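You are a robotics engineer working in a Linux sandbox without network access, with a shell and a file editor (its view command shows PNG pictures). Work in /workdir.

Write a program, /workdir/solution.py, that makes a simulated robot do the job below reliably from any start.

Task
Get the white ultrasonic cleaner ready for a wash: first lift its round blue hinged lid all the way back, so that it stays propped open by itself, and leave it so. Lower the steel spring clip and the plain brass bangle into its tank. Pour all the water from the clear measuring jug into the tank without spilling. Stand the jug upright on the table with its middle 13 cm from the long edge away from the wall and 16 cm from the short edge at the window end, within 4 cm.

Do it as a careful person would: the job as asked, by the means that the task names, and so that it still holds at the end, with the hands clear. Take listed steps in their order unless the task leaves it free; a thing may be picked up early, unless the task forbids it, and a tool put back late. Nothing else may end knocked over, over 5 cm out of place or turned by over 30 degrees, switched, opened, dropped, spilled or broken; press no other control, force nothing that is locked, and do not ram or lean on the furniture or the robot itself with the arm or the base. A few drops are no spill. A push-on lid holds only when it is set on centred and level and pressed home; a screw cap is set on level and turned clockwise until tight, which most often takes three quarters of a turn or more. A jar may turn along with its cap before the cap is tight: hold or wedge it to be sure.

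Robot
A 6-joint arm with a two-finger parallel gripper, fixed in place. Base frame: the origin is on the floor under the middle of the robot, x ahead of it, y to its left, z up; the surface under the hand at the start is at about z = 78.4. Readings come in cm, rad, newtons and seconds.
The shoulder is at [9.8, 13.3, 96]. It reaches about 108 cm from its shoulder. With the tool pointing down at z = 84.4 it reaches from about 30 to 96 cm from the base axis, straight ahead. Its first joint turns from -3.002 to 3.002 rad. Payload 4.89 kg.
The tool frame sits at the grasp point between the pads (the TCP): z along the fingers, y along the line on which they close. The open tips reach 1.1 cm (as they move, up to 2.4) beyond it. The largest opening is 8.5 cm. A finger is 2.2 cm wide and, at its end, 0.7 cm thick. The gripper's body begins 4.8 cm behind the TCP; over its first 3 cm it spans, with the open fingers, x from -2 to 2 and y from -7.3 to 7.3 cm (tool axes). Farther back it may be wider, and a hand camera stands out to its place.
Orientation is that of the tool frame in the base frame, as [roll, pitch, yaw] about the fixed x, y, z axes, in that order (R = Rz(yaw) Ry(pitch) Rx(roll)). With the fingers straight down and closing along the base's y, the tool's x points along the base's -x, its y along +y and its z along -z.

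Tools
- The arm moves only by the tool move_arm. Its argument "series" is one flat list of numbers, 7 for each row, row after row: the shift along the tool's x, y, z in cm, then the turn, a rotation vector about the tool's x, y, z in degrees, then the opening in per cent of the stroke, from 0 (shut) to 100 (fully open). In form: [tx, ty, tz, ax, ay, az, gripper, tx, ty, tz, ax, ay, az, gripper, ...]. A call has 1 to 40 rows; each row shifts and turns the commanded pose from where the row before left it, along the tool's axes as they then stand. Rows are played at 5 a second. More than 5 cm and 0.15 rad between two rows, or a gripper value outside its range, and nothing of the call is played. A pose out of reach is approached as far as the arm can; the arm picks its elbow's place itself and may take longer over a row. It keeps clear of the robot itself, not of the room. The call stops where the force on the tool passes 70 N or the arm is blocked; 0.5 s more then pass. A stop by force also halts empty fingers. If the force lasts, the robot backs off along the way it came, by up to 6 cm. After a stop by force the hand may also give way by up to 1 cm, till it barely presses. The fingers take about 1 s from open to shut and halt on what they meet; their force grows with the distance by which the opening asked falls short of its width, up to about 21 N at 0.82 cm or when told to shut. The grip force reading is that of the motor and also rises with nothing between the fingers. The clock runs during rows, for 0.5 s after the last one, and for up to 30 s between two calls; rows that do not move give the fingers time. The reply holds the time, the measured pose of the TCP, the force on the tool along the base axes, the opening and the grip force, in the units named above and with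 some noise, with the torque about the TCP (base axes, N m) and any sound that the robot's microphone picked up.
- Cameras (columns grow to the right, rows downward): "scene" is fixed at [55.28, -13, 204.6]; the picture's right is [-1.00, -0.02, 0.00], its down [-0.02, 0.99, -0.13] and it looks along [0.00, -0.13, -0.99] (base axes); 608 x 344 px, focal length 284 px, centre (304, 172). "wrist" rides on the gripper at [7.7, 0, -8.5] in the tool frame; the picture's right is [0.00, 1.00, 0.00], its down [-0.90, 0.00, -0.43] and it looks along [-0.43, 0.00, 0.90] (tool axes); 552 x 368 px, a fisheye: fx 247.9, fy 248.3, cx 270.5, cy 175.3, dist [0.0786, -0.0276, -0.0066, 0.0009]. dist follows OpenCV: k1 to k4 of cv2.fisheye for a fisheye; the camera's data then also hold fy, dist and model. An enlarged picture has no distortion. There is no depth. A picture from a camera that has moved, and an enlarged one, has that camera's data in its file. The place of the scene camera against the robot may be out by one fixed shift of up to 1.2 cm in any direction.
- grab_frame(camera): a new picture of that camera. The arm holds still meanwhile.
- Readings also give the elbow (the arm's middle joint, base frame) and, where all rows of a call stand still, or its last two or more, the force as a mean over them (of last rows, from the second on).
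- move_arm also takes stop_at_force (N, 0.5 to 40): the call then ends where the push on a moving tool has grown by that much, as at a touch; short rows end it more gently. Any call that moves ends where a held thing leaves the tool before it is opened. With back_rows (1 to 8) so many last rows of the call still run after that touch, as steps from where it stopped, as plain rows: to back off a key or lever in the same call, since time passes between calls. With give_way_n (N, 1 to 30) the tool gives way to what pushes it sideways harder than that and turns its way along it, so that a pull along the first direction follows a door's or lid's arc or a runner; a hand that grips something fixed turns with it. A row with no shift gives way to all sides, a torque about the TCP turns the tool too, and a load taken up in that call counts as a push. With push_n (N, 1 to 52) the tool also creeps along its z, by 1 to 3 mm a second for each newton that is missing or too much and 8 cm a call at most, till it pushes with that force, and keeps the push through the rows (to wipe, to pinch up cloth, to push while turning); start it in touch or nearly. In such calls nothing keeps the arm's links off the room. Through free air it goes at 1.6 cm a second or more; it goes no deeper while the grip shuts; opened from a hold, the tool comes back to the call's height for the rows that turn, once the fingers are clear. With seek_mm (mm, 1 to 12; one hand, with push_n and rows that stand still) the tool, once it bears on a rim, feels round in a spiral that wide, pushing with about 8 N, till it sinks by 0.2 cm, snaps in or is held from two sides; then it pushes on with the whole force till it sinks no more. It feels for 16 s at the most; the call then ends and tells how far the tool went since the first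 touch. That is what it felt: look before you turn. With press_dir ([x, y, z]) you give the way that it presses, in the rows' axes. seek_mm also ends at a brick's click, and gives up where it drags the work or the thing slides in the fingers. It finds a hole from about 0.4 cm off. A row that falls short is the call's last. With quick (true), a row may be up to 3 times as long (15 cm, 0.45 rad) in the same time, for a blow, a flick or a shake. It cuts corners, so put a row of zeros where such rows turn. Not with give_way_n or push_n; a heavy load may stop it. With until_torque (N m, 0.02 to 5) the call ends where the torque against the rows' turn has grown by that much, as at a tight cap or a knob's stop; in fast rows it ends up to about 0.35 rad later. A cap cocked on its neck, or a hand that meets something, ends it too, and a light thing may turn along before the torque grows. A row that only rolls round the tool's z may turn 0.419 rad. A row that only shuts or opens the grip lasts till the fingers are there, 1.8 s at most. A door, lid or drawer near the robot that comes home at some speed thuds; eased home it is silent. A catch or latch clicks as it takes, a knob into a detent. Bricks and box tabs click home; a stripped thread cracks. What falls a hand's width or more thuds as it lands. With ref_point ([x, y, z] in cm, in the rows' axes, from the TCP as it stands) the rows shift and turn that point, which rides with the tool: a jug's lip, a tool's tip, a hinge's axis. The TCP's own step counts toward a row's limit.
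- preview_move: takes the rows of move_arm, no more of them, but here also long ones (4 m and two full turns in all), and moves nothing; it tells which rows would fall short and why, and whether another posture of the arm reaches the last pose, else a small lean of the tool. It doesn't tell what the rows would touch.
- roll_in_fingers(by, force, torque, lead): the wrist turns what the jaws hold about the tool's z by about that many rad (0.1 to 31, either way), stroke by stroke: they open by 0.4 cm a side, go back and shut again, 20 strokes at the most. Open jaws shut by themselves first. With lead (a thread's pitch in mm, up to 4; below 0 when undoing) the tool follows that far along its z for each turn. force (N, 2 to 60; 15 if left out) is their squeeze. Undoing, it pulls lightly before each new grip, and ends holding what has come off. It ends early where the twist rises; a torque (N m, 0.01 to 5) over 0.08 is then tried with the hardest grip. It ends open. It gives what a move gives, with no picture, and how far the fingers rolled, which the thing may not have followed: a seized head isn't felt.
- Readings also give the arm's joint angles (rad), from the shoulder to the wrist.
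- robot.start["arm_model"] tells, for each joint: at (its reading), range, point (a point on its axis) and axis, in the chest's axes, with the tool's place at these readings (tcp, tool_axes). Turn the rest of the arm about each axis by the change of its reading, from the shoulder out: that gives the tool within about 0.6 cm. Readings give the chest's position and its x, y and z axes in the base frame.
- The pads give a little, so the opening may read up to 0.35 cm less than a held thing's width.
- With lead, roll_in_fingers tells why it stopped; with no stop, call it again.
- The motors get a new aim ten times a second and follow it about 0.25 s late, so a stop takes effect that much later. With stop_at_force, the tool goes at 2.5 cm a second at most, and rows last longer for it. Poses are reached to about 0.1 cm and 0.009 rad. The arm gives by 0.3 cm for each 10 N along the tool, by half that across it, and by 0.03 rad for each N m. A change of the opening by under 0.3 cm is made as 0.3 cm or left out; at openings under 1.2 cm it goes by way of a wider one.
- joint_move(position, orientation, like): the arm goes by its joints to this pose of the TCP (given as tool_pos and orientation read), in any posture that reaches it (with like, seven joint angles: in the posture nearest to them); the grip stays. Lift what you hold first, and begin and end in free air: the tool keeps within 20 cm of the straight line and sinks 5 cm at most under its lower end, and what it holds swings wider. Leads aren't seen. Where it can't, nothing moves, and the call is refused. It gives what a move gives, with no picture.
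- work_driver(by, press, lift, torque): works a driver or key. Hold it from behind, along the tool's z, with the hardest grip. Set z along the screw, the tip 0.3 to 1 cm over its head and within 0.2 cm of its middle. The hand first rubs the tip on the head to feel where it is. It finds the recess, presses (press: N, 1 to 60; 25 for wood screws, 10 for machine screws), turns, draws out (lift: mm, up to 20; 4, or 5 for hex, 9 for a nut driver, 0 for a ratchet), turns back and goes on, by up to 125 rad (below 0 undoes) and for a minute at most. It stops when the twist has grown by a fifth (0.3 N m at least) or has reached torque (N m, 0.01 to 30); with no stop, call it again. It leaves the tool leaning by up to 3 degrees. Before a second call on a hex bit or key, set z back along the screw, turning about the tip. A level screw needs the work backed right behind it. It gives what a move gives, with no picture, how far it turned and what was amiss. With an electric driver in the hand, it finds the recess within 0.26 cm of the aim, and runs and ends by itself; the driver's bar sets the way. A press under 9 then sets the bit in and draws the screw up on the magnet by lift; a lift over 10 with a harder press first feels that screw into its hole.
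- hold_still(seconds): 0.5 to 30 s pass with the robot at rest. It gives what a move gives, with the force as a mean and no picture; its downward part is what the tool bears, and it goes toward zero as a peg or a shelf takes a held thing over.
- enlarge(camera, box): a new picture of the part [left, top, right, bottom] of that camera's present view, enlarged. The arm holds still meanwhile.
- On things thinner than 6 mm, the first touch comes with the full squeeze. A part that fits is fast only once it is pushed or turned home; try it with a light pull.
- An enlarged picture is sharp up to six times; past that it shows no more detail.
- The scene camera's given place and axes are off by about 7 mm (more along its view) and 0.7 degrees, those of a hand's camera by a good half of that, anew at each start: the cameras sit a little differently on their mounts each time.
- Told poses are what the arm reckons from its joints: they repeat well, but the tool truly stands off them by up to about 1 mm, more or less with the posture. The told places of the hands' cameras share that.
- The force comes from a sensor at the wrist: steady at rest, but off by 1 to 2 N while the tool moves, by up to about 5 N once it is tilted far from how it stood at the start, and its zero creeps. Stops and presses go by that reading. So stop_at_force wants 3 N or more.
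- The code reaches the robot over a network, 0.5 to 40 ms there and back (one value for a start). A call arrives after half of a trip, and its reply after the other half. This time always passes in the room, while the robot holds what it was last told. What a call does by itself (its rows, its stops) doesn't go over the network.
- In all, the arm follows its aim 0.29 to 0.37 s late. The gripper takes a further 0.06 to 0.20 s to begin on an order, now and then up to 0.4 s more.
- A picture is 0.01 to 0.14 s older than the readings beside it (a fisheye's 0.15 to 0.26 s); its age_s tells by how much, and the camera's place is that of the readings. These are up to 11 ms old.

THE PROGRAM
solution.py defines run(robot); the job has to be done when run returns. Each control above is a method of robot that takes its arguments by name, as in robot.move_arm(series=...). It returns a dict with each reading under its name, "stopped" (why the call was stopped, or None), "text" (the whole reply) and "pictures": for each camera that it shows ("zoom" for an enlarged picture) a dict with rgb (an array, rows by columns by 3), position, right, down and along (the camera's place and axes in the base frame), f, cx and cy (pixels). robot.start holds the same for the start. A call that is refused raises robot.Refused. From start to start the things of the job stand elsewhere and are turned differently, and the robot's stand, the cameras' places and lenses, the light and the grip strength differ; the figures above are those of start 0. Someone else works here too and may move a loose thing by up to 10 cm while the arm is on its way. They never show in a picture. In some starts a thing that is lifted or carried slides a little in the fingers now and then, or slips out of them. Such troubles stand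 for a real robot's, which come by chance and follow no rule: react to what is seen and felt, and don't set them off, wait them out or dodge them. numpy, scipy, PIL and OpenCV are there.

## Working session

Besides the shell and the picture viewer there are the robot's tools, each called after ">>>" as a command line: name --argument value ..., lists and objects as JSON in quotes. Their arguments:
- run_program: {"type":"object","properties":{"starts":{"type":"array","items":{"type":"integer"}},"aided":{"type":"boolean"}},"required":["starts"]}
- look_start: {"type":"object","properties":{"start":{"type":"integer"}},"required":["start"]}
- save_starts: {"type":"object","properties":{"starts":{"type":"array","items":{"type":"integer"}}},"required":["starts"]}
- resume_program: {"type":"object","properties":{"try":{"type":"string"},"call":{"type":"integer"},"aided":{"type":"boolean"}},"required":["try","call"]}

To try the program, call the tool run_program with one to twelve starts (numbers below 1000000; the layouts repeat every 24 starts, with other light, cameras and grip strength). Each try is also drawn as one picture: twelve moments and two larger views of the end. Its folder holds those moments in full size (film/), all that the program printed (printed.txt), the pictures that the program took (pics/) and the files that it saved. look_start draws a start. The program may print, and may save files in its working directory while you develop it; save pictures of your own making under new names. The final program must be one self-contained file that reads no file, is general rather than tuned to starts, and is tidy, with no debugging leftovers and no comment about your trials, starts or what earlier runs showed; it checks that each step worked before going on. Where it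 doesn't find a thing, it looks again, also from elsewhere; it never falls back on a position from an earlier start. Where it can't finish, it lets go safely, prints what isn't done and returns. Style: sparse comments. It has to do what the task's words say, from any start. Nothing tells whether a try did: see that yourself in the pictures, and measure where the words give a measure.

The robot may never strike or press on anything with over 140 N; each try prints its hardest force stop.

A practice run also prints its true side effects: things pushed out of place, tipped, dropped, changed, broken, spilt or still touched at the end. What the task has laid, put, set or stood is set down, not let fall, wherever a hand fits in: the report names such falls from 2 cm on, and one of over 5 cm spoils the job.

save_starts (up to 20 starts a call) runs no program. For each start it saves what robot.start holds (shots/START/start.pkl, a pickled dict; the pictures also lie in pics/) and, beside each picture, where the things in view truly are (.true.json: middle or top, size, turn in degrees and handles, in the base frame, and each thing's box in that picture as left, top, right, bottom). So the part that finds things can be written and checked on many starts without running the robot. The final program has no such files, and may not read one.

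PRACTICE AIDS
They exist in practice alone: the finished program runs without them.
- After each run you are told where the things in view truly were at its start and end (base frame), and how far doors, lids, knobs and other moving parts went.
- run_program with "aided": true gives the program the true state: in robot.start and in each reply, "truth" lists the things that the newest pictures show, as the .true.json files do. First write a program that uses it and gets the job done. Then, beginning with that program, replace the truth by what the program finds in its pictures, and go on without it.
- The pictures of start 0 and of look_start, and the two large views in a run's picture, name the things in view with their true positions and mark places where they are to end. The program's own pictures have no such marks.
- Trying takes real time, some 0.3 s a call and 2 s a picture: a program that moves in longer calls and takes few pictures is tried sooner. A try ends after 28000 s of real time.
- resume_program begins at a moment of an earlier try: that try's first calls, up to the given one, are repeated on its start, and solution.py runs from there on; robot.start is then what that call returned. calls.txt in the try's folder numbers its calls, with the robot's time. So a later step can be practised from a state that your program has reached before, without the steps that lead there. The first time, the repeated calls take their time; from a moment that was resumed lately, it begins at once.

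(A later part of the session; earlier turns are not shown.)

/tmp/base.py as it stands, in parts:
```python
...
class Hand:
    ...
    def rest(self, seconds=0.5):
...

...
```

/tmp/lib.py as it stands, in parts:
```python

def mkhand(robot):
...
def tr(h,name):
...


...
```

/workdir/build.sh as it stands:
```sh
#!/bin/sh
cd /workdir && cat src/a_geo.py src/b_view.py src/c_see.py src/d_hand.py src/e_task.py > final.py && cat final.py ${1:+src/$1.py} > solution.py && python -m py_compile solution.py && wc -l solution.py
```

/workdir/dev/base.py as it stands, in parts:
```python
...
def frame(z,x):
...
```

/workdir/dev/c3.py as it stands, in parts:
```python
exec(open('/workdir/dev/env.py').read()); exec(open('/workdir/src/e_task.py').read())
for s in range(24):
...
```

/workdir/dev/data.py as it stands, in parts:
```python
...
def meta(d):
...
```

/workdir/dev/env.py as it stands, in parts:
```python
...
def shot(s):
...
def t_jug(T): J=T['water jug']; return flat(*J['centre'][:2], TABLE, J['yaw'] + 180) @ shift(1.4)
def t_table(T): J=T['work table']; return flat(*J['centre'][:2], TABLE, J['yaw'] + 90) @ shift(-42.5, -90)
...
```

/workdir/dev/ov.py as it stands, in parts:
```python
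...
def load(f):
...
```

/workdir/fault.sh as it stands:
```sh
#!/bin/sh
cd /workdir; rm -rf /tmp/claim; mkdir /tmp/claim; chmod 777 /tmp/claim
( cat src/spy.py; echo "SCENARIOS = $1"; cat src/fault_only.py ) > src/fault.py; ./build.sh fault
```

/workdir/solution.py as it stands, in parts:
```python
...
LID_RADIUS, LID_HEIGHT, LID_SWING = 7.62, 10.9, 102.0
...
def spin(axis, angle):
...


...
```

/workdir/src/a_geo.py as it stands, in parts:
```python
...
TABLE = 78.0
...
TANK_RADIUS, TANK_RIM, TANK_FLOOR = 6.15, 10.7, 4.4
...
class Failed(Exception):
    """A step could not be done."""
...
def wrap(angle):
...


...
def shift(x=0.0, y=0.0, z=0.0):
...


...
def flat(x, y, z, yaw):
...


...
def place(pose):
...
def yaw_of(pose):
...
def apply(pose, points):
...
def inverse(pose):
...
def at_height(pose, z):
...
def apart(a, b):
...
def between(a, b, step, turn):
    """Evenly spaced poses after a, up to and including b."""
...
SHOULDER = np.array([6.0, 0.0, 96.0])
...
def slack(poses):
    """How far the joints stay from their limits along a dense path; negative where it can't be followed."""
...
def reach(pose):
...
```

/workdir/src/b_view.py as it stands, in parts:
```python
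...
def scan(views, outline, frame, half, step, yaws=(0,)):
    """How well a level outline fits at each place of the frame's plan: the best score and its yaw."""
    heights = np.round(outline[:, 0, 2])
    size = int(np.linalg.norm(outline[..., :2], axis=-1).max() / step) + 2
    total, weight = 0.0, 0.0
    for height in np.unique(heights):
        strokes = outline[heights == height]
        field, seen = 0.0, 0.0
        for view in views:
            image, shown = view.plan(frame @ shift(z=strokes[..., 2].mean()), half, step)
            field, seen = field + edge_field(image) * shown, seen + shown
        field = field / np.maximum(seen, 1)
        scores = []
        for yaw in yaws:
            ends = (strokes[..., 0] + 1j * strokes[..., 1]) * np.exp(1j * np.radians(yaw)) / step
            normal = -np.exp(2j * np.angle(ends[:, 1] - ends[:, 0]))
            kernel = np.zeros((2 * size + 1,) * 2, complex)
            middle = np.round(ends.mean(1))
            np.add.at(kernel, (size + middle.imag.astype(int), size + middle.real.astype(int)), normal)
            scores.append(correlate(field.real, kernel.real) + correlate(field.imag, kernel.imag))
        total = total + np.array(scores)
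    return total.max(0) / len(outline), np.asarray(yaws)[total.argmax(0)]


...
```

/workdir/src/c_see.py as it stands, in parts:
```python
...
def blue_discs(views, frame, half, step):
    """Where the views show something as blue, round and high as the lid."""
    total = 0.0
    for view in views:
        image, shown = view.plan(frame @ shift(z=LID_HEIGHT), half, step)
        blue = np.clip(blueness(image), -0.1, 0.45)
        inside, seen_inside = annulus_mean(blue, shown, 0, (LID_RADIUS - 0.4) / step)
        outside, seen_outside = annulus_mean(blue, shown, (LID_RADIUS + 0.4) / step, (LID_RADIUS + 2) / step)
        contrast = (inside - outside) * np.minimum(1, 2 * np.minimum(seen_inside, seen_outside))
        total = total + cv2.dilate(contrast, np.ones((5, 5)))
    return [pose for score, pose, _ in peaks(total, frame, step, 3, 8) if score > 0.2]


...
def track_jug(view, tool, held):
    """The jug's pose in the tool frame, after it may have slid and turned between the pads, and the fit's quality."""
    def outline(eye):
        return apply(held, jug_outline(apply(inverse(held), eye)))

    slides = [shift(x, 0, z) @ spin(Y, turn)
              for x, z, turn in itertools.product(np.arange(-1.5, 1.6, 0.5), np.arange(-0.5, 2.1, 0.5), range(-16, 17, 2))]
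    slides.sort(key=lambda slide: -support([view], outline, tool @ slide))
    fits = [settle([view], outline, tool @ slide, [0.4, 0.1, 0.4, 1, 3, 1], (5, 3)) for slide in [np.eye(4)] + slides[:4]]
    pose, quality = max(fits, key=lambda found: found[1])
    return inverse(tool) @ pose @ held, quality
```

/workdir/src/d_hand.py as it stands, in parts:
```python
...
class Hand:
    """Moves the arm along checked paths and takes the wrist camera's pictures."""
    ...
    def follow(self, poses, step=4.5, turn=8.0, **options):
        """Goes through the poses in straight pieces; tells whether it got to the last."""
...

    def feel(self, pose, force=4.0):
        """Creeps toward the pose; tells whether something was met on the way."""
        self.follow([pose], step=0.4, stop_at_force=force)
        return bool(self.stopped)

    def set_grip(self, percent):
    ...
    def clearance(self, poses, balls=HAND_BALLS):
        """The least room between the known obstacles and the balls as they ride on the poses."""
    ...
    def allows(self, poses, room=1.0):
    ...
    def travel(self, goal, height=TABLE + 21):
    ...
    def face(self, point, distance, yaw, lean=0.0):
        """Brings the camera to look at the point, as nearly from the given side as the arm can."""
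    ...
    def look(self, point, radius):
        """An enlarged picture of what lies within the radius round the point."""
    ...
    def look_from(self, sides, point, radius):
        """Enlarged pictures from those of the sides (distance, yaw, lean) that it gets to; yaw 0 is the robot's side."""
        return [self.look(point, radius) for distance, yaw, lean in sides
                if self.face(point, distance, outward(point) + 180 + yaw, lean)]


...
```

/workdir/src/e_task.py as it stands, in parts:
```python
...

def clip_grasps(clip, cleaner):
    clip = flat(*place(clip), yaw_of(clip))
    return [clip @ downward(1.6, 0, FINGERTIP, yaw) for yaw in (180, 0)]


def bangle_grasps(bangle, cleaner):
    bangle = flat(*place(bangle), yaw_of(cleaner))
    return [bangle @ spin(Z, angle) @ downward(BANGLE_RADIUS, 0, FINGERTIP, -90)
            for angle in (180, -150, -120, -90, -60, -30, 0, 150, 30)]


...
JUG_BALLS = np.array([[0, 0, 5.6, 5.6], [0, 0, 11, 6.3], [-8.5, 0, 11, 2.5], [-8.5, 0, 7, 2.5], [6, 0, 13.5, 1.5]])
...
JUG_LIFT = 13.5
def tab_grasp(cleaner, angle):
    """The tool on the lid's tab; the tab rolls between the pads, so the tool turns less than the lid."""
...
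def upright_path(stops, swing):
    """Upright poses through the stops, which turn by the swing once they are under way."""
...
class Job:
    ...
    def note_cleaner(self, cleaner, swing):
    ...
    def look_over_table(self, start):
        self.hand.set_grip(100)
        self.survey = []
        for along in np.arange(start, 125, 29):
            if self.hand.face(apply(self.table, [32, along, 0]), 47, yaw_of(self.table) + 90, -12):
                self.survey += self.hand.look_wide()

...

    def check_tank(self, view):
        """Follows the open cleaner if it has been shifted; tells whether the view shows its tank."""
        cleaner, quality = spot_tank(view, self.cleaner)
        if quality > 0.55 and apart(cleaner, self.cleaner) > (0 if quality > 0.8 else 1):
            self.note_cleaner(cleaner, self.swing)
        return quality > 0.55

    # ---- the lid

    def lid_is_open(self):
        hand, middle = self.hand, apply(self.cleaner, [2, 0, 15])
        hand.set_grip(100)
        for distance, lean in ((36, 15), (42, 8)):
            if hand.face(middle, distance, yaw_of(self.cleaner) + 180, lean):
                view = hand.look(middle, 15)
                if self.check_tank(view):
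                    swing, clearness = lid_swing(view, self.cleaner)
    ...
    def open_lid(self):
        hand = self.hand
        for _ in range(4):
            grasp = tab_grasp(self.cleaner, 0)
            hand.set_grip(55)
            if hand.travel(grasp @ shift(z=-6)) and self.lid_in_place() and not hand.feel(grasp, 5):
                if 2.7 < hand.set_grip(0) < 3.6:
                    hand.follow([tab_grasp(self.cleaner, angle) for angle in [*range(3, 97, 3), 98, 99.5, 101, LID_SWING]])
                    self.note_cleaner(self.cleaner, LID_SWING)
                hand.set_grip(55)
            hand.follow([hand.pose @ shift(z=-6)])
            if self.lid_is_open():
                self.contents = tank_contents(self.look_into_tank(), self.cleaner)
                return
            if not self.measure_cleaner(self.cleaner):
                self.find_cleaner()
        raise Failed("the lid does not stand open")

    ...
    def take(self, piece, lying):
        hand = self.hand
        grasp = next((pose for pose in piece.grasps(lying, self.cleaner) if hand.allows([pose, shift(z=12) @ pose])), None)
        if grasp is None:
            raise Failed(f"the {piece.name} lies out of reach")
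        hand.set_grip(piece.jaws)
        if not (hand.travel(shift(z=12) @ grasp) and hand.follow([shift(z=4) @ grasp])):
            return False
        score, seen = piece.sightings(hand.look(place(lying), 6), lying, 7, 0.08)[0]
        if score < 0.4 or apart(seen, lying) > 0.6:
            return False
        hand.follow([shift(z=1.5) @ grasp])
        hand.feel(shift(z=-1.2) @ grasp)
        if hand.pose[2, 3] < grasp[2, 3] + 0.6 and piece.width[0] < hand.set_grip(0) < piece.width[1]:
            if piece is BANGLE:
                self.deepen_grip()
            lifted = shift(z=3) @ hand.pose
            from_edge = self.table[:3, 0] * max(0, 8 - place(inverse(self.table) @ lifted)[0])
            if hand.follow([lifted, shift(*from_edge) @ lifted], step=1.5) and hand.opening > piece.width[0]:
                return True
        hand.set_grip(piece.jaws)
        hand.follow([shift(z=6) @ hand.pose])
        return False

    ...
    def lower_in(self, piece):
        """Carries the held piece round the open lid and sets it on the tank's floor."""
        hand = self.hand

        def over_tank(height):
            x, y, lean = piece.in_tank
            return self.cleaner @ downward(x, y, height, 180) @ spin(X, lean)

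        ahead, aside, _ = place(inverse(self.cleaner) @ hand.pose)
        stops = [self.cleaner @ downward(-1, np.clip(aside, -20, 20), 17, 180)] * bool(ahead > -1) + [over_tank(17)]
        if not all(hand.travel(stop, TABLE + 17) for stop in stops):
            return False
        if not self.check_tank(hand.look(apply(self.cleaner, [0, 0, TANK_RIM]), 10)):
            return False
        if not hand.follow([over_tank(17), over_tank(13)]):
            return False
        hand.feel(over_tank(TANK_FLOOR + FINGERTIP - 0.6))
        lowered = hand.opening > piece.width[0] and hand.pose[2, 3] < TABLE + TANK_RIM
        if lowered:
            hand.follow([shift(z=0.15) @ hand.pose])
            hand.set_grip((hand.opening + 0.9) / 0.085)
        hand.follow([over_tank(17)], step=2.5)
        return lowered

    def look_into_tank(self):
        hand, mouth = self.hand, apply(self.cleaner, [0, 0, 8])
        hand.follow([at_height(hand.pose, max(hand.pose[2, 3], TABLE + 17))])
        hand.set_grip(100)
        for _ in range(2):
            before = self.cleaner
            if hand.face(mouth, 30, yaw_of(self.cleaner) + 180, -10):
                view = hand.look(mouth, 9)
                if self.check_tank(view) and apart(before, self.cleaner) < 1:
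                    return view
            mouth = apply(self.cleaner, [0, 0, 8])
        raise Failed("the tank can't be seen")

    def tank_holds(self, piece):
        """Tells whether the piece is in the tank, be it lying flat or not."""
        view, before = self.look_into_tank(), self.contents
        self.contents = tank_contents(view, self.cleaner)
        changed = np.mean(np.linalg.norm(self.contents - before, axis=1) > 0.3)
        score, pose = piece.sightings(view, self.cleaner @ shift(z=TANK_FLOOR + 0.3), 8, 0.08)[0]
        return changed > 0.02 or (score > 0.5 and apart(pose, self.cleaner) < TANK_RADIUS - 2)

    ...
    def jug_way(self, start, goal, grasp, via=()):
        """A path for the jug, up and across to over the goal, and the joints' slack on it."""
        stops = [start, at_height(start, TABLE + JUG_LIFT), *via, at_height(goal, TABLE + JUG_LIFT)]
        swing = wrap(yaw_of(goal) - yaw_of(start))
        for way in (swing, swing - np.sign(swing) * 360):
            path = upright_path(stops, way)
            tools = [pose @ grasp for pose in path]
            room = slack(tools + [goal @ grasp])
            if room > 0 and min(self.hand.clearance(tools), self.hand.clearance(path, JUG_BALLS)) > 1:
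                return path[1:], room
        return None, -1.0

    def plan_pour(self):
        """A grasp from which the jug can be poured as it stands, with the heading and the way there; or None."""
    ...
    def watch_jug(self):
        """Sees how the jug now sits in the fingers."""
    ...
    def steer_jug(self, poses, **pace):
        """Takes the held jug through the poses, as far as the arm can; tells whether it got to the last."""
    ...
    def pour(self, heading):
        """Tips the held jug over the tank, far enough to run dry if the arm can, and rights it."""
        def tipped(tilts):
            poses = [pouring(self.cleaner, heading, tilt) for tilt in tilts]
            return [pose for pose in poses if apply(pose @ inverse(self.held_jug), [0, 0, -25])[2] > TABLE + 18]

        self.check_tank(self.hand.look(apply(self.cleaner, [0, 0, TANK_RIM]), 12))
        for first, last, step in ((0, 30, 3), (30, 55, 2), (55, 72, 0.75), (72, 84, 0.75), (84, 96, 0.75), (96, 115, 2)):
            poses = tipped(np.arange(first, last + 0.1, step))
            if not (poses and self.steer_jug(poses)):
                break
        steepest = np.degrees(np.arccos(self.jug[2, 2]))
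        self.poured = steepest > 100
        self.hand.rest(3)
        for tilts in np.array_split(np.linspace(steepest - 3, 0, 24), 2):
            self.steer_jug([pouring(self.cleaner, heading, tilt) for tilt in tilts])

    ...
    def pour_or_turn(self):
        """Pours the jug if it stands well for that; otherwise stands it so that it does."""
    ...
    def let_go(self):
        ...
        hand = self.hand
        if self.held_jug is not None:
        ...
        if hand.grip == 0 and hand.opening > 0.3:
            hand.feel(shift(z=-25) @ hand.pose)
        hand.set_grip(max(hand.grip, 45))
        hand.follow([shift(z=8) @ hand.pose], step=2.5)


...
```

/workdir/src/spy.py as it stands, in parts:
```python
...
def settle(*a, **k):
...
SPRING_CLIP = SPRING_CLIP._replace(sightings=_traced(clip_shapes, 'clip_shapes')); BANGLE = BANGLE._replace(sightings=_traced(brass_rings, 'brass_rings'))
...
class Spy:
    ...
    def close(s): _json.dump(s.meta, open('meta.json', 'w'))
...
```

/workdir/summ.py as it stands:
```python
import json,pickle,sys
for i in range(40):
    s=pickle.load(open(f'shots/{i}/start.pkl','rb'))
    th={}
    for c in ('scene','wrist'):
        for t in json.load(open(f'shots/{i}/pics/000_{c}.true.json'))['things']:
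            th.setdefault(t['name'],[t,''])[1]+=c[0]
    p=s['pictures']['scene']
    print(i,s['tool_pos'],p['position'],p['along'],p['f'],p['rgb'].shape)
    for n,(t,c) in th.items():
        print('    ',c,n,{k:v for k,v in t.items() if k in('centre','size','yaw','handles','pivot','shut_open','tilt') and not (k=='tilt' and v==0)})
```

```bash
cd /workdir; cat > dev/moved.py <<'E'
exec(open('/workdir/dev/env.py').read())
for f in sorted(sum((glob.glob(f'/workdir/runs/{p}/meta.json') for p in sys.argv[1:]),[])):
    d=f.split('/')[-2]; M=json.load(open(f)); out={}
    for m in M:
        for k,t in m['truth'].items():
            dd=np.linalg.norm(np.array(t['centre'])-t['c0'])
            if dd>1 and k not in out and k not in ('lid','banded hank of black cord'): out[k]=(m['n'],m['tag'],round(dd,1))
    odd={k:v for k,v in out.items() if not (k.startswith('lid of') or 'clip' in k and v[1].startswith(('lower_in:clip','look_into')) or 'brass' in k and v[1].startswith('lower_in:bangle') or 'jug' in k and v[1]=='watch_jug')}
    print(d,odd)
E
python dev/moved.py '021_*' '023_*' '026_*' | cut -c1-250
```

```text
021_start15 {'pale pink glass bead': (67, 'look_over_table', np.float64(1.9)), 'silver moon charm': (71, 'look_over_table', np.float64(1.6)), 'silver flower link': (71, 'look_over_table', np.float64(1.4))}
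021_start17 {'pale pink glass bead': (67, 'look_over_table', np.float64(2.0)), 'silver flower link': (71, 'look_over_table', np.float64(1.4))}
021_start22 {'pale pink glass bead': (67, 'look_over_table', np.float64(2.0)), 'silver flower link': (71, 'look_over_table', np.float64(1.4))}
021_start8 {'pale pink glass bead': (67, 'look_over_table', np.float64(2.0)), 'silver flower link': (71, 'look_over_table', np.float64(1.3))}
023_start24 {'pale pink glass bead': (67, 'look_over_table', np.float64(1.9)), 'silver flower link': (71, 'look_over_table', np.float64(1.4))}
023_start25 {'pale pink glass bead': (67, 'look_over_table', np.float64(2.0)), 'silver moon charm': (71, 'look_over_table', np.float64(1.6)), 'silver flower link': (71, 'look_over_table', np.float64(1.4))}
023_start26 {'pale pink glass bead': (67, 'look_over_table', np.float64(2.0)), 'silver flower link': (71, 'look_over_table', np.float64(1.3))}
023_start27 {'pale pink glass bead': (67, 'look_over_table', np.float64(2.1)), 'silver moon charm': (71, 'look_over_table', np.float64(1.6)), 'silver flower link': (71, 'look_over_table', np.float64(1.5))}
023_start28 {'pale pink glass bead': (67, 'look_over_table', np.float64(2.0)), 'silver flower link': (71, 'look_over_table', np.float64(1.3))}
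023_start29 {'pale pink glass bead': (67, 'look_over_table', np.float64(2.0)), 'silver flower link': (71, 'look_over_table', np.float64(1.4))}
026_start40 {'pale pink glass bead': (67, 'look_over_table', np.float64(1.9)), 'silver flower link': (71, 'look_over_table', np.float64(1.4))}
026_start41 {'pale pink glass bead': (67, 'look_over_table', np.float64(2.0)), 'silver flower link': (71, 'look_over_table', np.float64(1.4))}
026_start42 {'pale pink glass bead': (67, 'look_over_table', np.float64(2.0)), 'silver flower link': (71, 'look_over_table', np.float64(1.3))}
026_start43 {'pale pink glass bead': (67, 'look_over_table', np.float64(2.0)), 'silver moon charm': (71, 'look_over_table', np.float64(1.6)), 'silver flower link': (71, 'look_over_table', np.float64(1.4))}
026_start44 {'pale pink glass bead': (67, 'look_over_table', np.float64(2.0)), 'silver flower link': (71, 'look_over_table', np.float64(1.4)), 'silver moon charm': (72, 'look_over_table', np.float64(1.6))}
026_start45 {'pale pink glass bead': (67, 'look_over_table', np.float64(2.0)), 'silver flower link': (71, 'look_over_table', np.float64(1.3))}
026_start46 {'pale pink glass bead': (67, 'look_over_table', np.float64(1.9)), 'silver flower link': (71, 'look_over_table', np.float64(1.4))}
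026_start47 {'pale pink glass bead': (67, 'look_over_table', np.float64(1.4)), 'silver flower link': (71, 'look_over_table', np.float64(1.4))}
026_start48 {'pale pink glass bead': (67, 'look_over_table', np.float64(1.9)), 'silver flower link': (71, 'look_over_table', np.float64(1.3))}
026_start49 {'pale pink glass bead': (67, 'look_over_table', np.float64(2.0)), 'silver flower link': (71, 'look_over_table', np.float64(1.4))}
026_start50 {'pale pink glass bead': (67, 'look_over_table', np.float64(2.0)), 'silver flower link': (71, 'look_over_table', np.float64(1.4))}
026_start51 {'pale pink glass bead': (67, 'look_over_table', np.float64(2.0)), 'silver flower link': (71, 'look_over_table', np.float64(1.4))}
```

```bash
cd /workdir; python - <<'E'
p='src/e_task.py'; s=open(p).read()
def rep(a,b,n=1):
    global s
    assert s.count(a)==n,(a,s.count(a)); s=s.replace(a,b)
a=s.index('    def look_into_tank(self):'); b=s.index('    def tank_holds')
s=s[:a]+s[b:]
rep('''    # ---- the lid
''','''    def look_into_tank(self):
        """A close view of the open tank; if it is not where it stood, it is sought from farther off."""
        hand = self.hand
        hand.follow([at_height(hand.pose, max(hand.pose[2, 3], TABLE + 17))])
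        for distance, radius in ((30, 9), (42, 20), (30, 9), (30, 9)):
            before, mouth = self.cleaner, apply(self.cleaner, [0, 0, 8])
            if hand.face(mouth, distance, yaw_of(before) + 180, -10):
                view = hand.look(mouth, radius)
                if self.check_tank(view) and radius < 10 and apart(before, self.cleaner) < 1:
                    return view
        raise Failed("the tank can't be seen")

    # ---- the lid
''')
rep('''        if not self.check_tank(hand.look(apply(self.cleaner, [0, 0, TANK_RIM]), 10)):
            return False
        if not hand.follow([over_tank(17), over_tank(13)]):
            return False
''','''        if not self.check_tank(hand.look(apply(self.cleaner, [0, 0, TANK_RIM]), 10)):
            self.look_into_tank()
        if not hand.travel(over_tank(13), TABLE + 17):
            return False
''')
rep('''        view, before = self.look_into_tank(), self.contents
''','''        self.hand.set_grip(100)
        view, before = self.look_into_tank(), self.contents
''')
rep('''            hand.feel(shift(z=-25) @ hand.pose)
''','''            hand.feel(shift(z=-25) @ hand.pose, step=0.2)
''')
open(p,'w').write(s)
p='src/d_hand.py'; s=open(p).read()
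rep('''    def feel(self, pose, force=4.0):''','''    def feel(self, pose, force=4.0, step=0.4):''')
rep('''[pose], step=0.4, stop''','''[pose], step=step, stop''')
open(p,'w').write(s)
E
cat > dev/p1.py <<'E'
exec(open('/workdir/dev/env.py').read()); exec(open('/workdir/src/e_task.py').read())
rng=np.random.default_rng(int(sys.argv[1])); tabs=[]
for s in range(24):
    r,T=shot(s)
    if 'work table' in T: tabs.append(t_table(T))
print(len(tabs))
class Stop(Exception): pass
for k in range(int(sys.argv[2])):
    j=Job.__new__(Job); j.hand=Hand.__new__(Hand); i=rng.integers(len(tabs)); j.table=tabs[i]; j.note_cleaner(j.table@shift(42.9,41),102)
    u,v=rng.uniform(42,60),rng.uniform(6,26); j.jug=j.table@flat(u,v,0,rng.uniform(-180,180))
    if j.hand.clearance([j.jug],JUG_BALLS)<1: continue
    t=time.time(); res='direct'
    if j.plan_pour() is None:
        def take(g): raise Stop
        j.take_jug=take
        try: j.pour_or_turn()
        except Stop: res='stage'
        except Failed: res='FAIL'
    print(res,i,'%.0f %.0f yaw %.0f reach %.0f t %.1f'%(u,v,yaw_of(inverse(j.table)@j.jug),reach(j.jug),time.time()-t),flush=True)
E
(python dev/p1.py 1 150 > /tmp/p1a.txt &  python dev/p1.py 2 150 > /tmp/p1b.txt; wait); cat /tmp/p1[ab].txt | cut -d' ' -f1 | sort | uniq -c; grep -h FAIL /tmp/p1[ab].txt | head -40; sort -k10 -n /tmp/p1a.txt | tail -2
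```

```text
      2 24
      9 FAIL
    120 direct
    169 stage
FAIL 1 51 26 yaw 166 reach 85 t 0.3
FAIL 13 54 22 yaw -111 reach 89 t 0.3
FAIL 16 57 26 yaw -109 reach 85 t 0.3
FAIL 0 52 23 yaw -109 reach 78 t 0.5
FAIL 22 53 26 yaw 167 reach 88 t 0.2
FAIL 22 59 22 yaw -56 reach 95 t 0.2
FAIL 15 59 11 yaw -121 reach 103 t 0.0
FAIL 6 56 26 yaw -167 reach 87 t 0.3
FAIL 15 55 7 yaw 57 reach 103 t 0.0
stage 10 57 24 yaw 58 reach 82 t 0.4
FAIL 0 52 23 yaw -109 reach 78 t 0.5
```

```bash
cd /workdir; python - <<'E'
p='src/e_task.py'; s=open(p).read()
def rep(a,b,n=1):
    global s
    assert s.count(a)==n,(a,s.count(a)); s=s.replace(a,b)
rep('''        stops = [start, at_height(start, TABLE + JUG_LIFT), *via, at_height(goal, TABLE + JUG_LIFT)]
        swing = wrap(yaw_of(goal) - yaw_of(start))
        for way in (swing, swing - np.sign(swing) * 360):
            path = upright_path(stops, way)
''','''        lifted, swing = at_height(start, TABLE + JUG_LIFT), wrap(yaw_of(goal) - yaw_of(start))
        ahead, aside, _ = place(inverse(self.cleaner) @ start)
        off_lid = self.cleaner @ shift(ahead, np.sign(aside) * max(abs(aside), 23), JUG_LIFT)
        for detour, way in itertools.product(([], [off_lid])[:1 + (ahead > 3)], (swing, swing - np.sign(swing) * 360)):
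            path = upright_path([start, lifted, *detour, *via, at_height(goal, TABLE + JUG_LIFT)], way)
''')
rep('''        for detour, way in itertools.product(([], [off_lid])[:1 + (ahead > 3)], (swing, swing - np.sign(swing) * 360)):
''','''        detours = [[], [off_lid]] if ahead > 3 and abs(aside) < 22 else [[]]
        for detour, way in itertools.product(detours, (swing, swing - np.sign(swing) * 360)):
''')
open(p,'w').write(s)
E
(python dev/p1.py 1 200 > /tmp/p1a.txt &  python dev/p1.py 2 200 > /tmp/p1b.txt; wait); cat /tmp/p1[ab].txt | cut -d' ' -f1 | sort | uniq -c; grep -h FAIL /tmp/p1[ab].txt | head -40; python - <<'E'
exec(open('/workdir/dev/env.py').read())
for s in range(24):
    r,T=shot(s); F=t_table(T); print(s,np.round(F[:2,3],1),round(yaw_of(F)),'J1',apply(inverse(F),SHOULDER)[:2].round(0),'jug',(apply(inverse(F),T['water jug']['centre'])[:2].round(0),round(reach(t_jug(T)))) if 'water jug' in T else None)
E
```

```text
      2 24
      7 FAIL
    154 direct
    235 stage
FAIL 1 51 26 yaw 166 reach 85 t 0.5
FAIL 0 52 23 yaw -109 reach 78 t 1.0
FAIL 5 52 22 yaw -102 reach 85 t 0.7
FAIL 22 53 26 yaw 167 reach 88 t 0.4
FAIL 22 59 22 yaw -56 reach 95 t 0.3
FAIL 15 59 11 yaw -121 reach 103 t 0.0
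FAIL 15 55 7 yaw 57 reach 103 t 0.0
0 [ 20. -65.] 0 J1 [-14.  65.] jug (array([50., 19.]), 78)
1 [ 70.7 -35.4] 45 J1 [-21.  71.] jug (array([51., 10.]), 96)
2 [ 20. -70.] 0 J1 [-14.  70.] jug (array([48., 12.]), 84)
3 [ 67.2 -24.8] 45 J1 [-26.  61.] jug (array([52., 17.]), 91)
4 [ 20. -65.] 0 J1 [-14.  65.] jug (array([48.,  9.]), 85)
5 [ 67.2 -31.8] 45 J1 [-21.  66.] jug (array([52., 13.]), 91)
6 [ 67.2 -31.8] 45 J1 [-21.  66.] jug (array([52.,  6.]), 95)
7 [ 63.7 -28.3] 45 J1 [-21.  61.] jug (array([52., 18.]), 86)
8 [ 20. -70.] 0 J1 [-14.  70.] jug (array([52., 22.]), 82)
9 [ 67.2 -31.8] 45 J1 [-21.  66.] jug (array([53., 14.]), 90)
10 [ 20. -65.] 0 J1 [-14.  65.] jug (array([48., 10.]), 83)
11 [ 67.2 -31.8] 45 J1 [-21.  66.] jug (array([49., 12.]), 90)
12 [ 70.7 -28.3] 45 J1 [-26.  66.] jug (array([48., 18.]), 88)
13 [ 67.2 -24.7] 45 J1 [-26.  61.] jug (array([52., 20.]), 88)
14 [ 63.6 -28.3] 45 J1 [-21.  61.] jug (array([53., 14.]), 86)
15 [ 74.2 -31.8] 45 J1 [-26.  71.] jug (array([46., 11.]), 95)
16 [ 63.7 -28.3] 45 J1 [-21.  61.] jug (array([44.,  9.]), 84)
17 [ 63.6 -28.3] 45 J1 [-21.  61.] jug (array([51.,  9.]), 90)
18 [ 20. -70.] 0 J1 [-14.  70.] jug (array([50., 14.]), 84)
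19 [ 67.2 -31.8] 45 J1 [-21.  66.] jug (array([47., 19.]), 83)
20 [ 67.2 -31.8] 45 J1 [-21.  66.] jug (array([54.,  8.]), 96)
21 [ 20. -75.] 0 J1 [-14.  75.] jug (array([51.,  9.]), 93)
22 [ 70.7 -28.3] 45 J1 [-26.  66.] jug (array([49., 15.]), 91)
23 [ 67.2 -31.8] 45 J1 [-21.  66.] jug (array([48., 18.]), 84)
```

```bash
cd /workdir; python - <<'E'
p='src/e_task.py'; s=open(p).read()
a=s.index('        lifted, swing = at_height(start'); b=s.index('            tools = [pose @ grasp for pose in path]')
s=s[:a]+'''        lifts, swing = [[at_height(start, TABLE + JUG_LIFT)]], wrap(yaw_of(goal) - yaw_of(start))
        ahead, aside, _ = place(inverse(self.cleaner) @ start)
        if ahead > 3 and abs(aside) < 22:
            off_lid = self.cleaner @ shift(ahead, np.sign(aside) * 23)
            lifts.append([shift(z=2) @ start, shift(z=2) @ off_lid, shift(z=JUG_LIFT) @ off_lid])
        for lift, way in itertools.product(lifts, (swing, swing - np.sign(swing) * 360)):
            path = upright_path([start, *lift, *via, at_height(goal, TABLE + JUG_LIFT)], way)
'''+s[b:]
open(p,'w').write(s)
E
(python dev/p1.py 1 200 > /tmp/p1a.txt &  python dev/p1.py 2 200 > /tmp/p1b.txt; wait); cat /tmp/p1[ab].txt | cut -d' ' -f1 | sort | uniq -c; grep -h FAIL /tmp/p1[ab].txt | head -40; awk '$8>=96' /tmp/p1[ab].txt | sort -k8 -n | cut -d' ' -f1,8 | uniq -c
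```

```text
      2 24
      2 FAIL
    156 direct
    238 stage
FAIL 15 59 11 yaw -121 reach 103 t 0.0
FAIL 15 55 7 yaw 57 reach 103 t 0.0
      2 direct 96
      7 stage 96
      2 direct 97
      7 stage 97
      8 stage 98
      5 stage 99
      3 stage 100
      2 FAIL 103
```

```bash
cd /workdir; cat src/a_geo.py src/b_view.py src/c_see.py src/d_hand.py > /tmp/base.py; cat > /tmp/exp.py <<'E'
U,V,TURN=15,17,-90
def run(robot):
    h=mkhand(robot)
    T=flat(20,-65,78,0)
    J=flat(33.1,-48.3,91.2,267)@shift(1.4); G=inverse(J)@h.pose
    goal=T@flat(U,V,13.2,-93+TURN)
    path=between(J,goal,3,6)
    print('slack',slack([p@G for p in path]))
    h.follow([p@G for p in path],step=3.2,turn=6); h.rest()
    print(h.stopped,h.pose[2,3])
    if h.opening>0.2: print(h.feel(shift(z=-11)@h.pose,6),h.stopped,h.pose[2,3])
    for k in range(4):
        t=tr(h,'water jug'); print(t and (apply(inverse(T),t['centre']).round(1),t['yaw'],t['tilt'])); h.rest()
    robot.grab_frame(camera='wrist')
E
cat /tmp/base.py /tmp/lib.py /tmp/exp.py > solution.py
```

```text
(no output)
```

>>> resume_program --try "runs/023_start24" --call 235 --aided true

```text
start 24: the program ran to its end; ended at 425 s after 8 calls; force stops 0; side effects: jug is still touched; picture: runs/030_start24/film.png
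truly, at the start (base frame, cm): lid of the ultrasonic cleaner middle [62.9, -24.0, 89.0], turned to -0.0 degrees (shut 0.0, open 102.0); ultrasonic cleaner middle [61.6, -24.0, 83.3], turned -90.0 degrees; brass bangle middle [39.5, -21.9, 78.4], turned 150.0 degrees; water jug middle [70.5, -45.7, 85.2], turned -63.0 degrees; work table middle [62.5, 25.0, 39.0], turned -90.0 degrees
truly, at the end (base frame, cm): lid of the ultrasonic cleaner middle [72.7, -24.1, 97.2], turned to 102.0 degrees (shut 0.0, open 102.0); ultrasonic cleaner middle [61.6, -24.0, 83.3], turned -90.0 degrees; water jug middle [36.5, -48.2, 87.3], turned -3.0 degrees; work table middle [62.5, 25.0, 39.0], turned -90.0 degrees; lid middle [51.5, -39.0, 87.4], turned -90.0 degrees; lid middle [51.5, -48.5, 87.4], turned -90.0 degrees; jar of wooden beads middle [51.5, -39.0, 82.9], turned -90.0 degrees; jar of turquoise glass beads middle [51.5, -48.5, 82.9], turned -90.0 degrees; weighing cup middle [51.5, -58.0, 81.8], turned -90.0 degrees
truly, parts that move: lid of the ultrasonic cleaner turns from 0 (shut) to 102 (open) degrees: -0 at the start, -0 to 102 on the way, 102 at the end
slack 0.7440903680059603
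None 103.04
False None 91.96
(array([16.5, 16.8,  9.3]), -3.0, 4)
(array([16.5, 16.8,  9.3]), -3.0, 4)
(array([16.5, 16.8,  9.3]), -3.0, 4)
(array([16.5, 16.8,  9.3]), -3.0, 4)
```

```bash
cd /workdir; cat >> src/fault_only.py <<'E'
for _i, _s in enumerate(_S):
    if _s[0] == 'goal':
        _js = Job.jug_spot; _d = _s[1]
        def _spot(self, along, turn=0.0):
            off = _sys._getframe(1).f_code.co_name == 'bring_jug_forward'
            return (shift(*self.table[:3, :3] @ [*_d, 0]) if off else np.eye(4)) @ _js(self, along, turn)
        Job.jug_spot = _spot
    if _s[0] == 'fail':
        def _boom(self, *a, **k): raise Failed('test')
        setattr(Job, _s[1], _boom)
E
./fault.sh "[[('move','take',2,'cleaner',(0,-9)),('drop','set_jug_down',1,7)], [('goal',(4,6)),('move','find_jug',1,'jug',(5,-6))], [('fail','pour')], [('move','take',1,'cleaner',(-9,-3)),('drop','lower_in:bangle',1,7),('goal',(-3,-4))]]"
```

```text
1409 solution.py
```

>>> run_program --starts '[45,47,46,48]' --aided true

```text
start 45: the program ran to its end; ended at 527 s after 313 calls; force stops 0; side effects: none; picture: runs/031_start45/film.png
truly, at the start (base frame, cm): lid of the ultrasonic cleaner middle [62.9, -34.0, 89.0], turned to -0.0 degrees (shut 0.0, open 102.0); spring clip middle [75.5, 16.3, 78.8], turned -90.0 degrees; ultrasonic cleaner middle [61.6, -34.0, 83.3], turned -90.0 degrees; brass bangle middle [40.2, -16.1, 78.4], turned 109.0 degrees; water jug middle [70.8, -65.6, 85.2], turned 170.0 degrees; work table middle [62.5, 15.0, 39.0], turned -90.0 degrees
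truly, at the end (base frame, cm): lid of the ultrasonic cleaner middle [72.8, -34.0, 97.2], turned to 102.0 degrees (shut 0.0, open 102.0); ultrasonic cleaner middle [61.6, -34.0, 83.3], turned -90.0 degrees; water jug middle [32.3, -58.0, 85.2], turned 90.0 degrees; work table middle [62.5, 15.0, 39.0], turned -90.0 degrees; lid middle [51.5, -49.0, 87.4], turned -90.0 degrees; start key of the ultrasonic cleaner middle [53.3, -34.0, 83.1], slid to -0.0 (shut 0.0, open 0.2); jar of wooden beads middle [51.5, -49.0, 82.9], turned -90.0 degrees; lid middle [51.5, -58.5, 87.4], turned -90.0 degrees; bead scale tare button middle [50.4, -19.0, 80.3], slid to -0.0 (shut 0.0, open 0.2); jar of turquoise glass beads middle [51.5, -58.5, 82.9], turned -90.0 degrees; bead scale middle [59.0, -13.5, 79.3], turned -90.0 degrees
truly, parts that move: lid of the ultrasonic cleaner turns from 0 (shut) to 102 (open) degrees: -0 at the start, -0 to 102 on the way, 102 at the end; start key of the ultrasonic cleaner slides from 0 (shut) to 2 (open) mm: -0 at the start, -0 to -0 on the way, -0 at the end; bead scale tare button slides from 0 (shut) to 2 (open) mm: -0 at the start, -0 to -0 on the way, -0 at the end; tray of the UV lamp slides from 0 (shut) to 92 (open) mm: 0 at the start, 0 to 0 on the way, 0 at the end; start key of the UV lamp slides from 0 (shut) to 2 (open) mm: -0 at the start, -0 to -0 on the way, -0 at the end; jaw of the spring clip turns from 0 (shut) to 32 (open) degrees: -0 at the start, -0 to -0 on the way, -0 at the end; desk lamp switch slides from 0 (shut) to 2 (open) mm: -0 at the start, -0 to -0 on the way, -0 at the end
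SCENARIO [('move', 'take', 1, 'cleaner', (-9, -3)), ('drop', 'lower_in:bangle', 1, 7), ('goal', (-3, -4))]
Done: the lid stands open, the clip, the bangle and the water are in the tank, and the jug is at its place.

start 47: the program ran to its end; ended at 510 s after 303 calls; force stops 0; side effects: none; picture: runs/031_start47/film.png
truly, at the start (base frame, cm): lid of the ultrasonic cleaner middle [68.5, 27.5, 89.0], turned to -0.0 degrees (shut 0.0, open 102.0); spring clip middle [41.8, 72.0, 78.8], turned -45.0 degrees; ultrasonic cleaner middle [67.6, 26.6, 83.3], turned -45.0 degrees; brass bangle middle [55.4, 0.2, 78.4], turned 106.0 degrees; water jug middle [88.3, 15.1, 85.2], turned -97.0 degrees; work table middle [33.6, 61.9, 39.0], turned -45.0 degrees
truly, at the end (base frame, cm): lid of the ultrasonic cleaner middle [75.4, 34.4, 97.2], turned to 100.8 degrees (shut 0.0, open 102.0); ultrasonic cleaner middle [67.6, 26.7, 83.3], turned -46.0 degrees; water jug middle [64.1, -11.0, 85.2], turned 131.0 degrees; work table middle [33.6, 61.9, 39.0], turned -45.0 degrees; lid middle [71.1, 8.9, 87.4], turned -45.0 degrees; start key of the ultrasonic cleaner middle [61.7, 20.9, 83.1], slid to -0.0 (shut 0.0, open 0.2); jar of wooden beads middle [71.1, 8.9, 82.9], turned -45.0 degrees; lid middle [77.8, 2.2, 87.4], turned -45.0 degrees; bead scale tare button middle [49.1, 29.3, 80.3], slid to -0.0 (shut 0.0, open 0.2); jar of turquoise glass beads middle [77.8, 2.2, 82.9], turned -45.0 degrees; bead scale middle [51.2, 39.3, 79.3], turned -45.0 degrees
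truly, parts that move: lid of the ultrasonic cleaner turns from 0 (shut) to 102 (open) degrees: -0 at the start, -0 to 102 on the way, 100.8 at the end; start key of the ultrasonic cleaner slides from 0 (shut) to 2 (open) mm: -0 at the start, -0 to -0 on the way, -0 at the end; bead scale tare button slides from 0 (shut) to 2 (open) mm: -0 at the start, -0 to -0 on the way, -0 at the end; tray of the UV lamp slides from 0 (shut) to 92 (open) mm: 0 at the start, 0 to 0 on the way, 0 at the end; start key of the UV lamp slides from 0 (shut) to 2 (open) mm: -0 at the start, -0 to -0 on the way, -0 at the end; jaw of the spring clip turns from 0 (shut) to 32 (open) degrees: -0 at the start, -0 to -0 on the way, -0 at the end; desk lamp switch slides from 0 (shut) to 2 (open) mm: -0 at the start, -0 to -0 on the way, -0 at the end
SCENARIO [('goal', (4, 6)), ('move', 'find_jug', 1, 'jug', (5, -6))]
Done: the lid stands open, the clip, the bangle and the water are in the tank, and the jug is at its place.

start 46: the program ran to its end; ended at 318 s after 184 calls; force stops 0; side effects: none; picture: runs/031_start46/film.png
truly, at the start (base frame, cm): lid of the ultrasonic cleaner middle [72.0, 31.1, 89.0], turned to -0.0 degrees (shut 0.0, open 102.0); spring clip middle [45.3, 75.6, 78.8], turned -45.0 degrees; ultrasonic cleaner middle [71.1, 30.2, 83.3], turned -45.0 degrees; brass bangle middle [51.3, 20.6, 78.4], turned -21.0 degrees; water jug middle [94.1, 17.0, 85.2], turned 137.0 degrees; work table middle [37.1, 65.4, 39.0], turned -45.0 degrees
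truly, at the end (base frame, cm): lid of the ultrasonic cleaner middle [78.8, 37.9, 97.2], turned to 100.7 degrees (shut 0.0, open 102.0); ultrasonic cleaner middle [71.1, 30.1, 83.3], turned -45.0 degrees; water jug middle [67.7, -7.1, 85.2], turned 141.0 degrees; work table middle [37.1, 65.4, 39.0], turned -45.0 degrees; lid middle [81.3, 5.7, 87.4], turned -45.0 degrees; lid middle [74.6, 12.4, 87.4], turned -45.0 degrees; jar of turquoise glass beads middle [81.3, 5.7, 82.9], turned -45.0 degrees; weighing cup middle [88.0, -1.0, 81.8], turned -45.0 degrees; jar of wooden beads middle [74.6, 12.4, 82.9], turned -45.0 degrees
truly, parts that move: lid of the ultrasonic cleaner turns from 0 (shut) to 102 (open) degrees: -0 at the start, -0 to 102 on the way, 100.7 at the end; start key of the ultrasonic cleaner slides from 0 (shut) to 2 (open) mm: -0 at the start, -0 to -0 on the way, -0 at the end; bead scale tare button slides from 0 (shut) to 2 (open) mm: -0 at the start, -0 to -0 on the way, -0 at the end; tray of the UV lamp slides from 0 (shut) to 92 (open) mm: 0 at the start, 0 to 0 on the way, 0 at the end; start key of the UV lamp slides from 0 (shut) to 2 (open) mm: -0 at the start, -0 to -0 on the way, -0 at the end; jaw of the spring clip turns from 0 (shut) to 32 (open) degrees: -0 at the start, -0 to -0 on the way, -0 at the end; desk lamp switch slides from 0 (shut) to 2 (open) mm: -0 at the start, -0 to -0 on the way, -0 at the end
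SCENARIO [('fail', 'pour')]
Stopped: test. Not done: pouring the water, standing the jug at its place, seeing that the lid stays open.

start 48: the program ran to its end; ended at 455 s after 264 calls; force stops 0; side effects: none; picture: runs/031_start48/film.png
truly, at the start (base frame, cm): lid of the ultrasonic cleaner middle [62.9, -24.0, 89.0], turned to -0.0 degrees (shut 0.0, open 102.0); spring clip middle [75.5, 26.3, 78.8], turned -90.0 degrees; ultrasonic cleaner middle [61.6, -24.0, 83.3], turned -90.0 degrees; brass bangle middle [39.5, -21.9, 78.4], turned 150.0 degrees; water jug middle [70.5, -45.7, 85.2], turned -63.0 degrees; work table middle [62.5, 25.0, 39.0], turned -90.0 degrees; bead scale tare button middle [50.4, -9.0, 80.3], slid to -0.0 (shut 0.0, open 0.2); start key of the ultrasonic cleaner middle [53.3, -24.0, 83.1], slid to -0.0 (shut 0.0, open 0.2); bead scale middle [59.0, -3.5, 79.3], turned -90.0 degrees; lid middle [51.5, -39.0, 87.4], turned -90.0 degrees
truly, at the end (base frame, cm): lid of the ultrasonic cleaner middle [72.7, -24.0, 97.2], turned to 102.0 degrees (shut 0.0, open 102.0); ultrasonic cleaner middle [61.6, -24.0, 83.3], turned -90.0 degrees; water jug middle [32.7, -47.7, 85.2], turned 80.0 degrees; work table middle [62.5, 25.0, 39.0], turned -90.0 degrees; lid middle [51.5, -39.0, 87.4], turned -90.0 degrees; start key of the ultrasonic cleaner middle [53.3, -24.0, 83.1], slid to -0.0 (shut 0.0, open 0.2); jar of wooden beads middle [51.5, -39.0, 82.9], turned -90.0 degrees; lid middle [51.5, -48.5, 87.4], turned -90.0 degrees; bead scale tare button middle [50.4, -9.0, 80.3], slid to -0.0 (shut 0.0, open 0.2); jar of turquoise glass beads middle [51.5, -48.5, 82.9], turned -90.0 degrees; bead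 scale middle [59.0, -3.5, 79.3], turned -90.0 degrees
truly, parts that move: lid of the ultrasonic cleaner turns from 0 (shut) to 102 (open) degrees: -0 at the start, -0 to 102 on the way, 102 at the end; bead scale tare button slides from 0 (shut) to 2 (open) mm: -0 at the start, -0 to -0 on the way, -0 at the end; start key of the ultrasonic cleaner slides from 0 (shut) to 2 (open) mm: -0 at the start, -0 to -0 on the way, -0 at the end; tray of the UV lamp slides from 0 (shut) to 92 (open) mm: 0 at the start, 0 to 0 on the way, 0 at the end; start key of the UV lamp slides from 0 (shut) to 2 (open) mm: -0 at the start, -0 to -0 on the way, -0 at the end; jaw of the spring clip turns from 0 (shut) to 32 (open) degrees: -0 at the start, -0 to -0 on the way, -0 at the end; desk lamp switch slides from 0 (shut) to 2 (open) mm: -0 at the start, -0 to -0 on the way, -0 at the end
SCENARIO [('move', 'take', 2, 'cleaner', (0, -9)), ('drop', 'set_jug_down', 1, 7)]
The jug slipped out of the fingers; water may have been spilled.
Done: the lid stands open, the clip, the bangle and the water are in the tank, and the jug is at its place.
```

```bash
cd /workdir; python dev/summ.py '031_*' | cut -c1-20,85-220; for s in 45 46 47 48; do grep "deepen_grip" runs/031_start$s/log.txt | cut -c1-75 | tail -2;  done; ./build.sh; awk 'length>120{print FILENAME":"FNR": "length}' src/[a-e]_*.py; python -m pyflakes solution.py 2>&1 | head; python - <<'E'
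import ast,re
s=open('/workdir/solution.py').read(); t=ast.parse(s)
names=[n.name for n in ast.walk(t) if isinstance(n,(ast.FunctionDef,ast.ClassDef))]+[x.id for n in t.body if isinstance(n,ast.Assign) for g in n.targets for x in ast.walk(g) if isinstance(x,ast.Name)]
print([n for n in names if len(re.findall(r'\b'+n+r'\b',s))<2])
for f in ast.walk(t):
    if isinstance(f,ast.FunctionDef):
        st={x.id for x in ast.walk(f) if isinstance(x,ast.Name) and isinstance(x.ctx,ast.Store)}|{a.arg for a in f.args.args}; ld={x.id for x in ast.walk(f) if isinstance(x,ast.Name) and isinstance(x.ctx,ast.Load)}
        if st-ld-{'_','self'}: print(f.name,st-ld-{'_','self'})
E
```

```text
031_start45 SCENARIO corner x2 u@36 -0.28 v 0.17 | jug [12.3 17. ] t0 | grip 78.77 rel 84.84,84.98 tint 0.07 ch  takes 3/3
       !! travel @loeft the tool
       =lower_in @pu
       =tank_holds @
031_start46 SCENARIO corner x2 u@36 -0.16 v 0.23 | jug [12.9 17.2] t1 | grip 78.86 rel 84.91,85.05 tint  ch  takes 2/1
031_start47 SCENARIO corner x2 u@36 -0.21 v 0.11 | jug [12.5 16.9] t0 | grip 79.18 rel 84.97,85.12 tint 0.08 ch  takes 2/4
       =take_jug @mo
031_start48 SCENARIO corner x2 u@36 0.05 v 0.44 | jug [12.7 17.3] t0 | grip 79.58 rel 84.89,85.94 tint 0.09 ch  takes 2/2
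  [155 move_arm:deepen_grip t263.9 [17.67, -40.72, 78.69] op 1.47]
  [156 move_arm:deepen_grip t265.1 [17.66, -40.72, 78.69] op 0.91]
  [125 move_arm:deepen_grip t222.8 [43.59, -4.27, 78.86] op 1.65]
  [126 move_arm:deepen_grip t224.3 [43.6, -4.29, 78.87] op 1.08]
  [125 move_arm:deepen_grip t215.9 [43.85, -11.56, 79.18] op 1.57] stopped:
  [126 move_arm:deepen_grip t217.1 [43.85, -11.55, 79.18] op 1.00]
  [125 move_arm:deepen_grip t221.9 [17.9, -32.6, 79.58] op 1.65] stopped: s
  [126 move_arm:deepen_grip t223.2 [17.9, -32.6, 79.58] op 1.12]
1280 solution.py
src/c_see.py:195: 123
src/c_see.py:197: 122
src/d_hand.py:113: 121
src/e_task.py:214: 123
src/e_task.py:252: 123
src/e_task.py:442: 121
python3.13: No module named pyflakes
[]
scan {'weight'}
clip_grasps {'cleaner'}
```

```bash
cd /workdir; python - <<'E'
import re
def edit(p,pairs):
    s=open(p).read()
    for a,b in pairs:
        assert s.count(a)==1,(a,s.count(a)); s=s.replace(a,b)
    open(p,'w').write(s)
edit('src/b_view.py',[('    total, weight = 0.0, 0.0\n','    total = 0.0\n')])
edit('src/c_see.py',[('''    slides = [shift(x, 0, z) @ spin(Y, turn)
              for x, z, turn in itertools.product(np.arange(-1.5, 1.6, 0.5), np.arange(-0.5, 2.1, 0.5), range(-16, 17, 2))]
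''','''    changes = itertools.product(np.arange(-1.5, 1.6, 0.5), np.arange(-0.5, 2.1, 0.5), range(-16, 17, 2))
    slides = [shift(x, 0, z) @ spin(Y, turn) for x, z, turn in changes]
'''),('''    fits = [settle([view], outline, tool @ slide, [0.4, 0.1, 0.4, 1, 3, 1], (5, 3)) for slide in [np.eye(4)] + slides[:4]]
''','''    fits = [settle([view], outline, tool @ slide, [0.4, 0.1, 0.4, 1, 3, 1], (5, 3))
            for slide in [np.eye(4)] + slides[:4]]
''')])
edit('src/d_hand.py',[('''"""Enlarged pictures from those of the sides (distance, yaw, lean) that it gets to; yaw 0 is the robot's side."""''','''"""Enlarged pictures from the sides (distance, yaw, lean) that it gets to; yaw 0 is the robot's side."""''')])
edit('src/e_task.py',[('''                    hand.follow([tab_grasp(self.cleaner, angle) for angle in [*range(3, 97, 3), 98, 99.5, 101, LID_SWING]])
''','''                    angles = [*range(3, 97, 3), 98, 99.5, 101, LID_SWING]
                    hand.follow([tab_grasp(self.cleaner, angle) for angle in angles])
'''),('''        grasp = next((pose for pose in piece.grasps(lying, self.cleaner) if hand.allows([pose, shift(z=12) @ pose])), None)
''','''        grasps = piece.grasps(flat(*place(lying), yaw_of(lying if piece is SPRING_CLIP else self.table)))
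        grasp = next((pose for pose in grasps if hand.allows([pose, shift(z=12) @ pose])), None)
'''),('''def clip_grasps(clip, cleaner):
    clip = flat(*place(clip), yaw_of(clip))
''','''def clip_grasps(clip):
'''),('''def bangle_grasps(bangle, cleaner):
    bangle = flat(*place(bangle), yaw_of(cleaner))
''','''def bangle_grasps(bangle):
'''),('''        for first, last, step in ((0, 30, 3), (30, 55, 2), (55, 72, 0.75), (72, 84, 0.75), (84, 96, 0.75), (96, 115, 2)):
''','''        stages = (0, 30, 3), (30, 55, 2), (55, 72, 0.75), (72, 84, 0.75), (84, 96, 0.75), (96, 115, 2)
        for first, last, step in stages:
''')])
E
./build.sh; cp solution.py /workdir/dev/good_v2.py; awk 'length>120' solution.py
cat > src/resume_only.py <<'E'


def mkjob(robot, run, n):
    """A Job in the state of an earlier spy run (jug held)."""
    M = [m for m in _json.load(open('/workdir/runs/%s/meta.json' % run)) if m['n'] <= n]; T = M[-1]['truth']
    st = robot.grab_frame(camera='wrist'); st['pictures']['scene'] = st['pictures']['wrist']; robot.start = st
    job = Job(robot); job.hand.correction = np.array(M[-1]['correction']); job.hand.grip = 0.0
    W = T['work table']; job.table = flat(*W['centre'][:2], TABLE, W['yaw'] + 90) @ shift(-42.5, -90)
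    job.note_cleaner(job.table @ shift(42.9, 41), LID_SWING)
    J = T['water jug']; jug = flat(*J['centre'][:2], J['centre'][2] - 7.2, J['yaw'] + 180) @ shift(1.4)
    job.held_jug = inverse(job.hand.pose) @ jug; job.poured = True; job.watch_jug()
    return job
def topple(job, u, v, turn, toward, tilt=50):
    """Lets the jug fall over toward a bearing in the table's frame."""
    h = job.hand; goal = job.table @ flat(u, v, JUG_LIFT, turn - 90)
    job.steer_jug(between(job.jug, goal, 3, 6), step=3.2, turn=6)
    axis = job.table[:3, :3] @ [-np.sin(np.radians(toward)), np.cos(np.radians(toward)), 0]
    low = shift(*place(goal)[:2], TABLE + 5.2 * np.sin(np.radians(tilt)) + 0.8) @ spin(axis, tilt) @ spin(Z, yaw_of(goal))
    job.steer_jug(between(job.jug, shift(z=2) @ low, 3, 6) + [low])
    h.set_grip(30); h.follow([h.pose @ shift(z=-8)]); h.set_grip(0); h.rest(2)
    job.watch_jug()
def run(robot):
    spy = Spy(robot)
    try: EXPERIMENT(spy)
    finally: spy.close(); _json.dump(_PATHS, open('paths.json', 'w'))
E
cat > resume.sh <<'E'
#!/bin/sh
cd /workdir; cat src/spy.py src/resume_only.py /tmp/exp.py > src/resume.py; ./build.sh resume
E
chmod +x resume.sh
cat > /tmp/exp.py <<'E'
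def EXPERIMENT(robot):
    job = mkjob(robot, '023_start24', 235); h = job.hand
    try: topple(job, 14, 18, -90, 90)
    except Slipped: pass
    h.follow([at_height(h.pose, TABLE + 25)]); h.set_grip(100)
    p = apply(job.table, [14, 18, 5])
    h.look_from([(44, 0, -10), (44, -45, 10), (44, 45, 10)], p, 28)
    p = np.array(robot.T['water jug']['centre'])
    h.look_from([(36, 0, -10), (36, -45, 10), (36, 45, 10)], p, 14)
E
./resume.sh
```

```text
1282 solution.py
1397 solution.py
```

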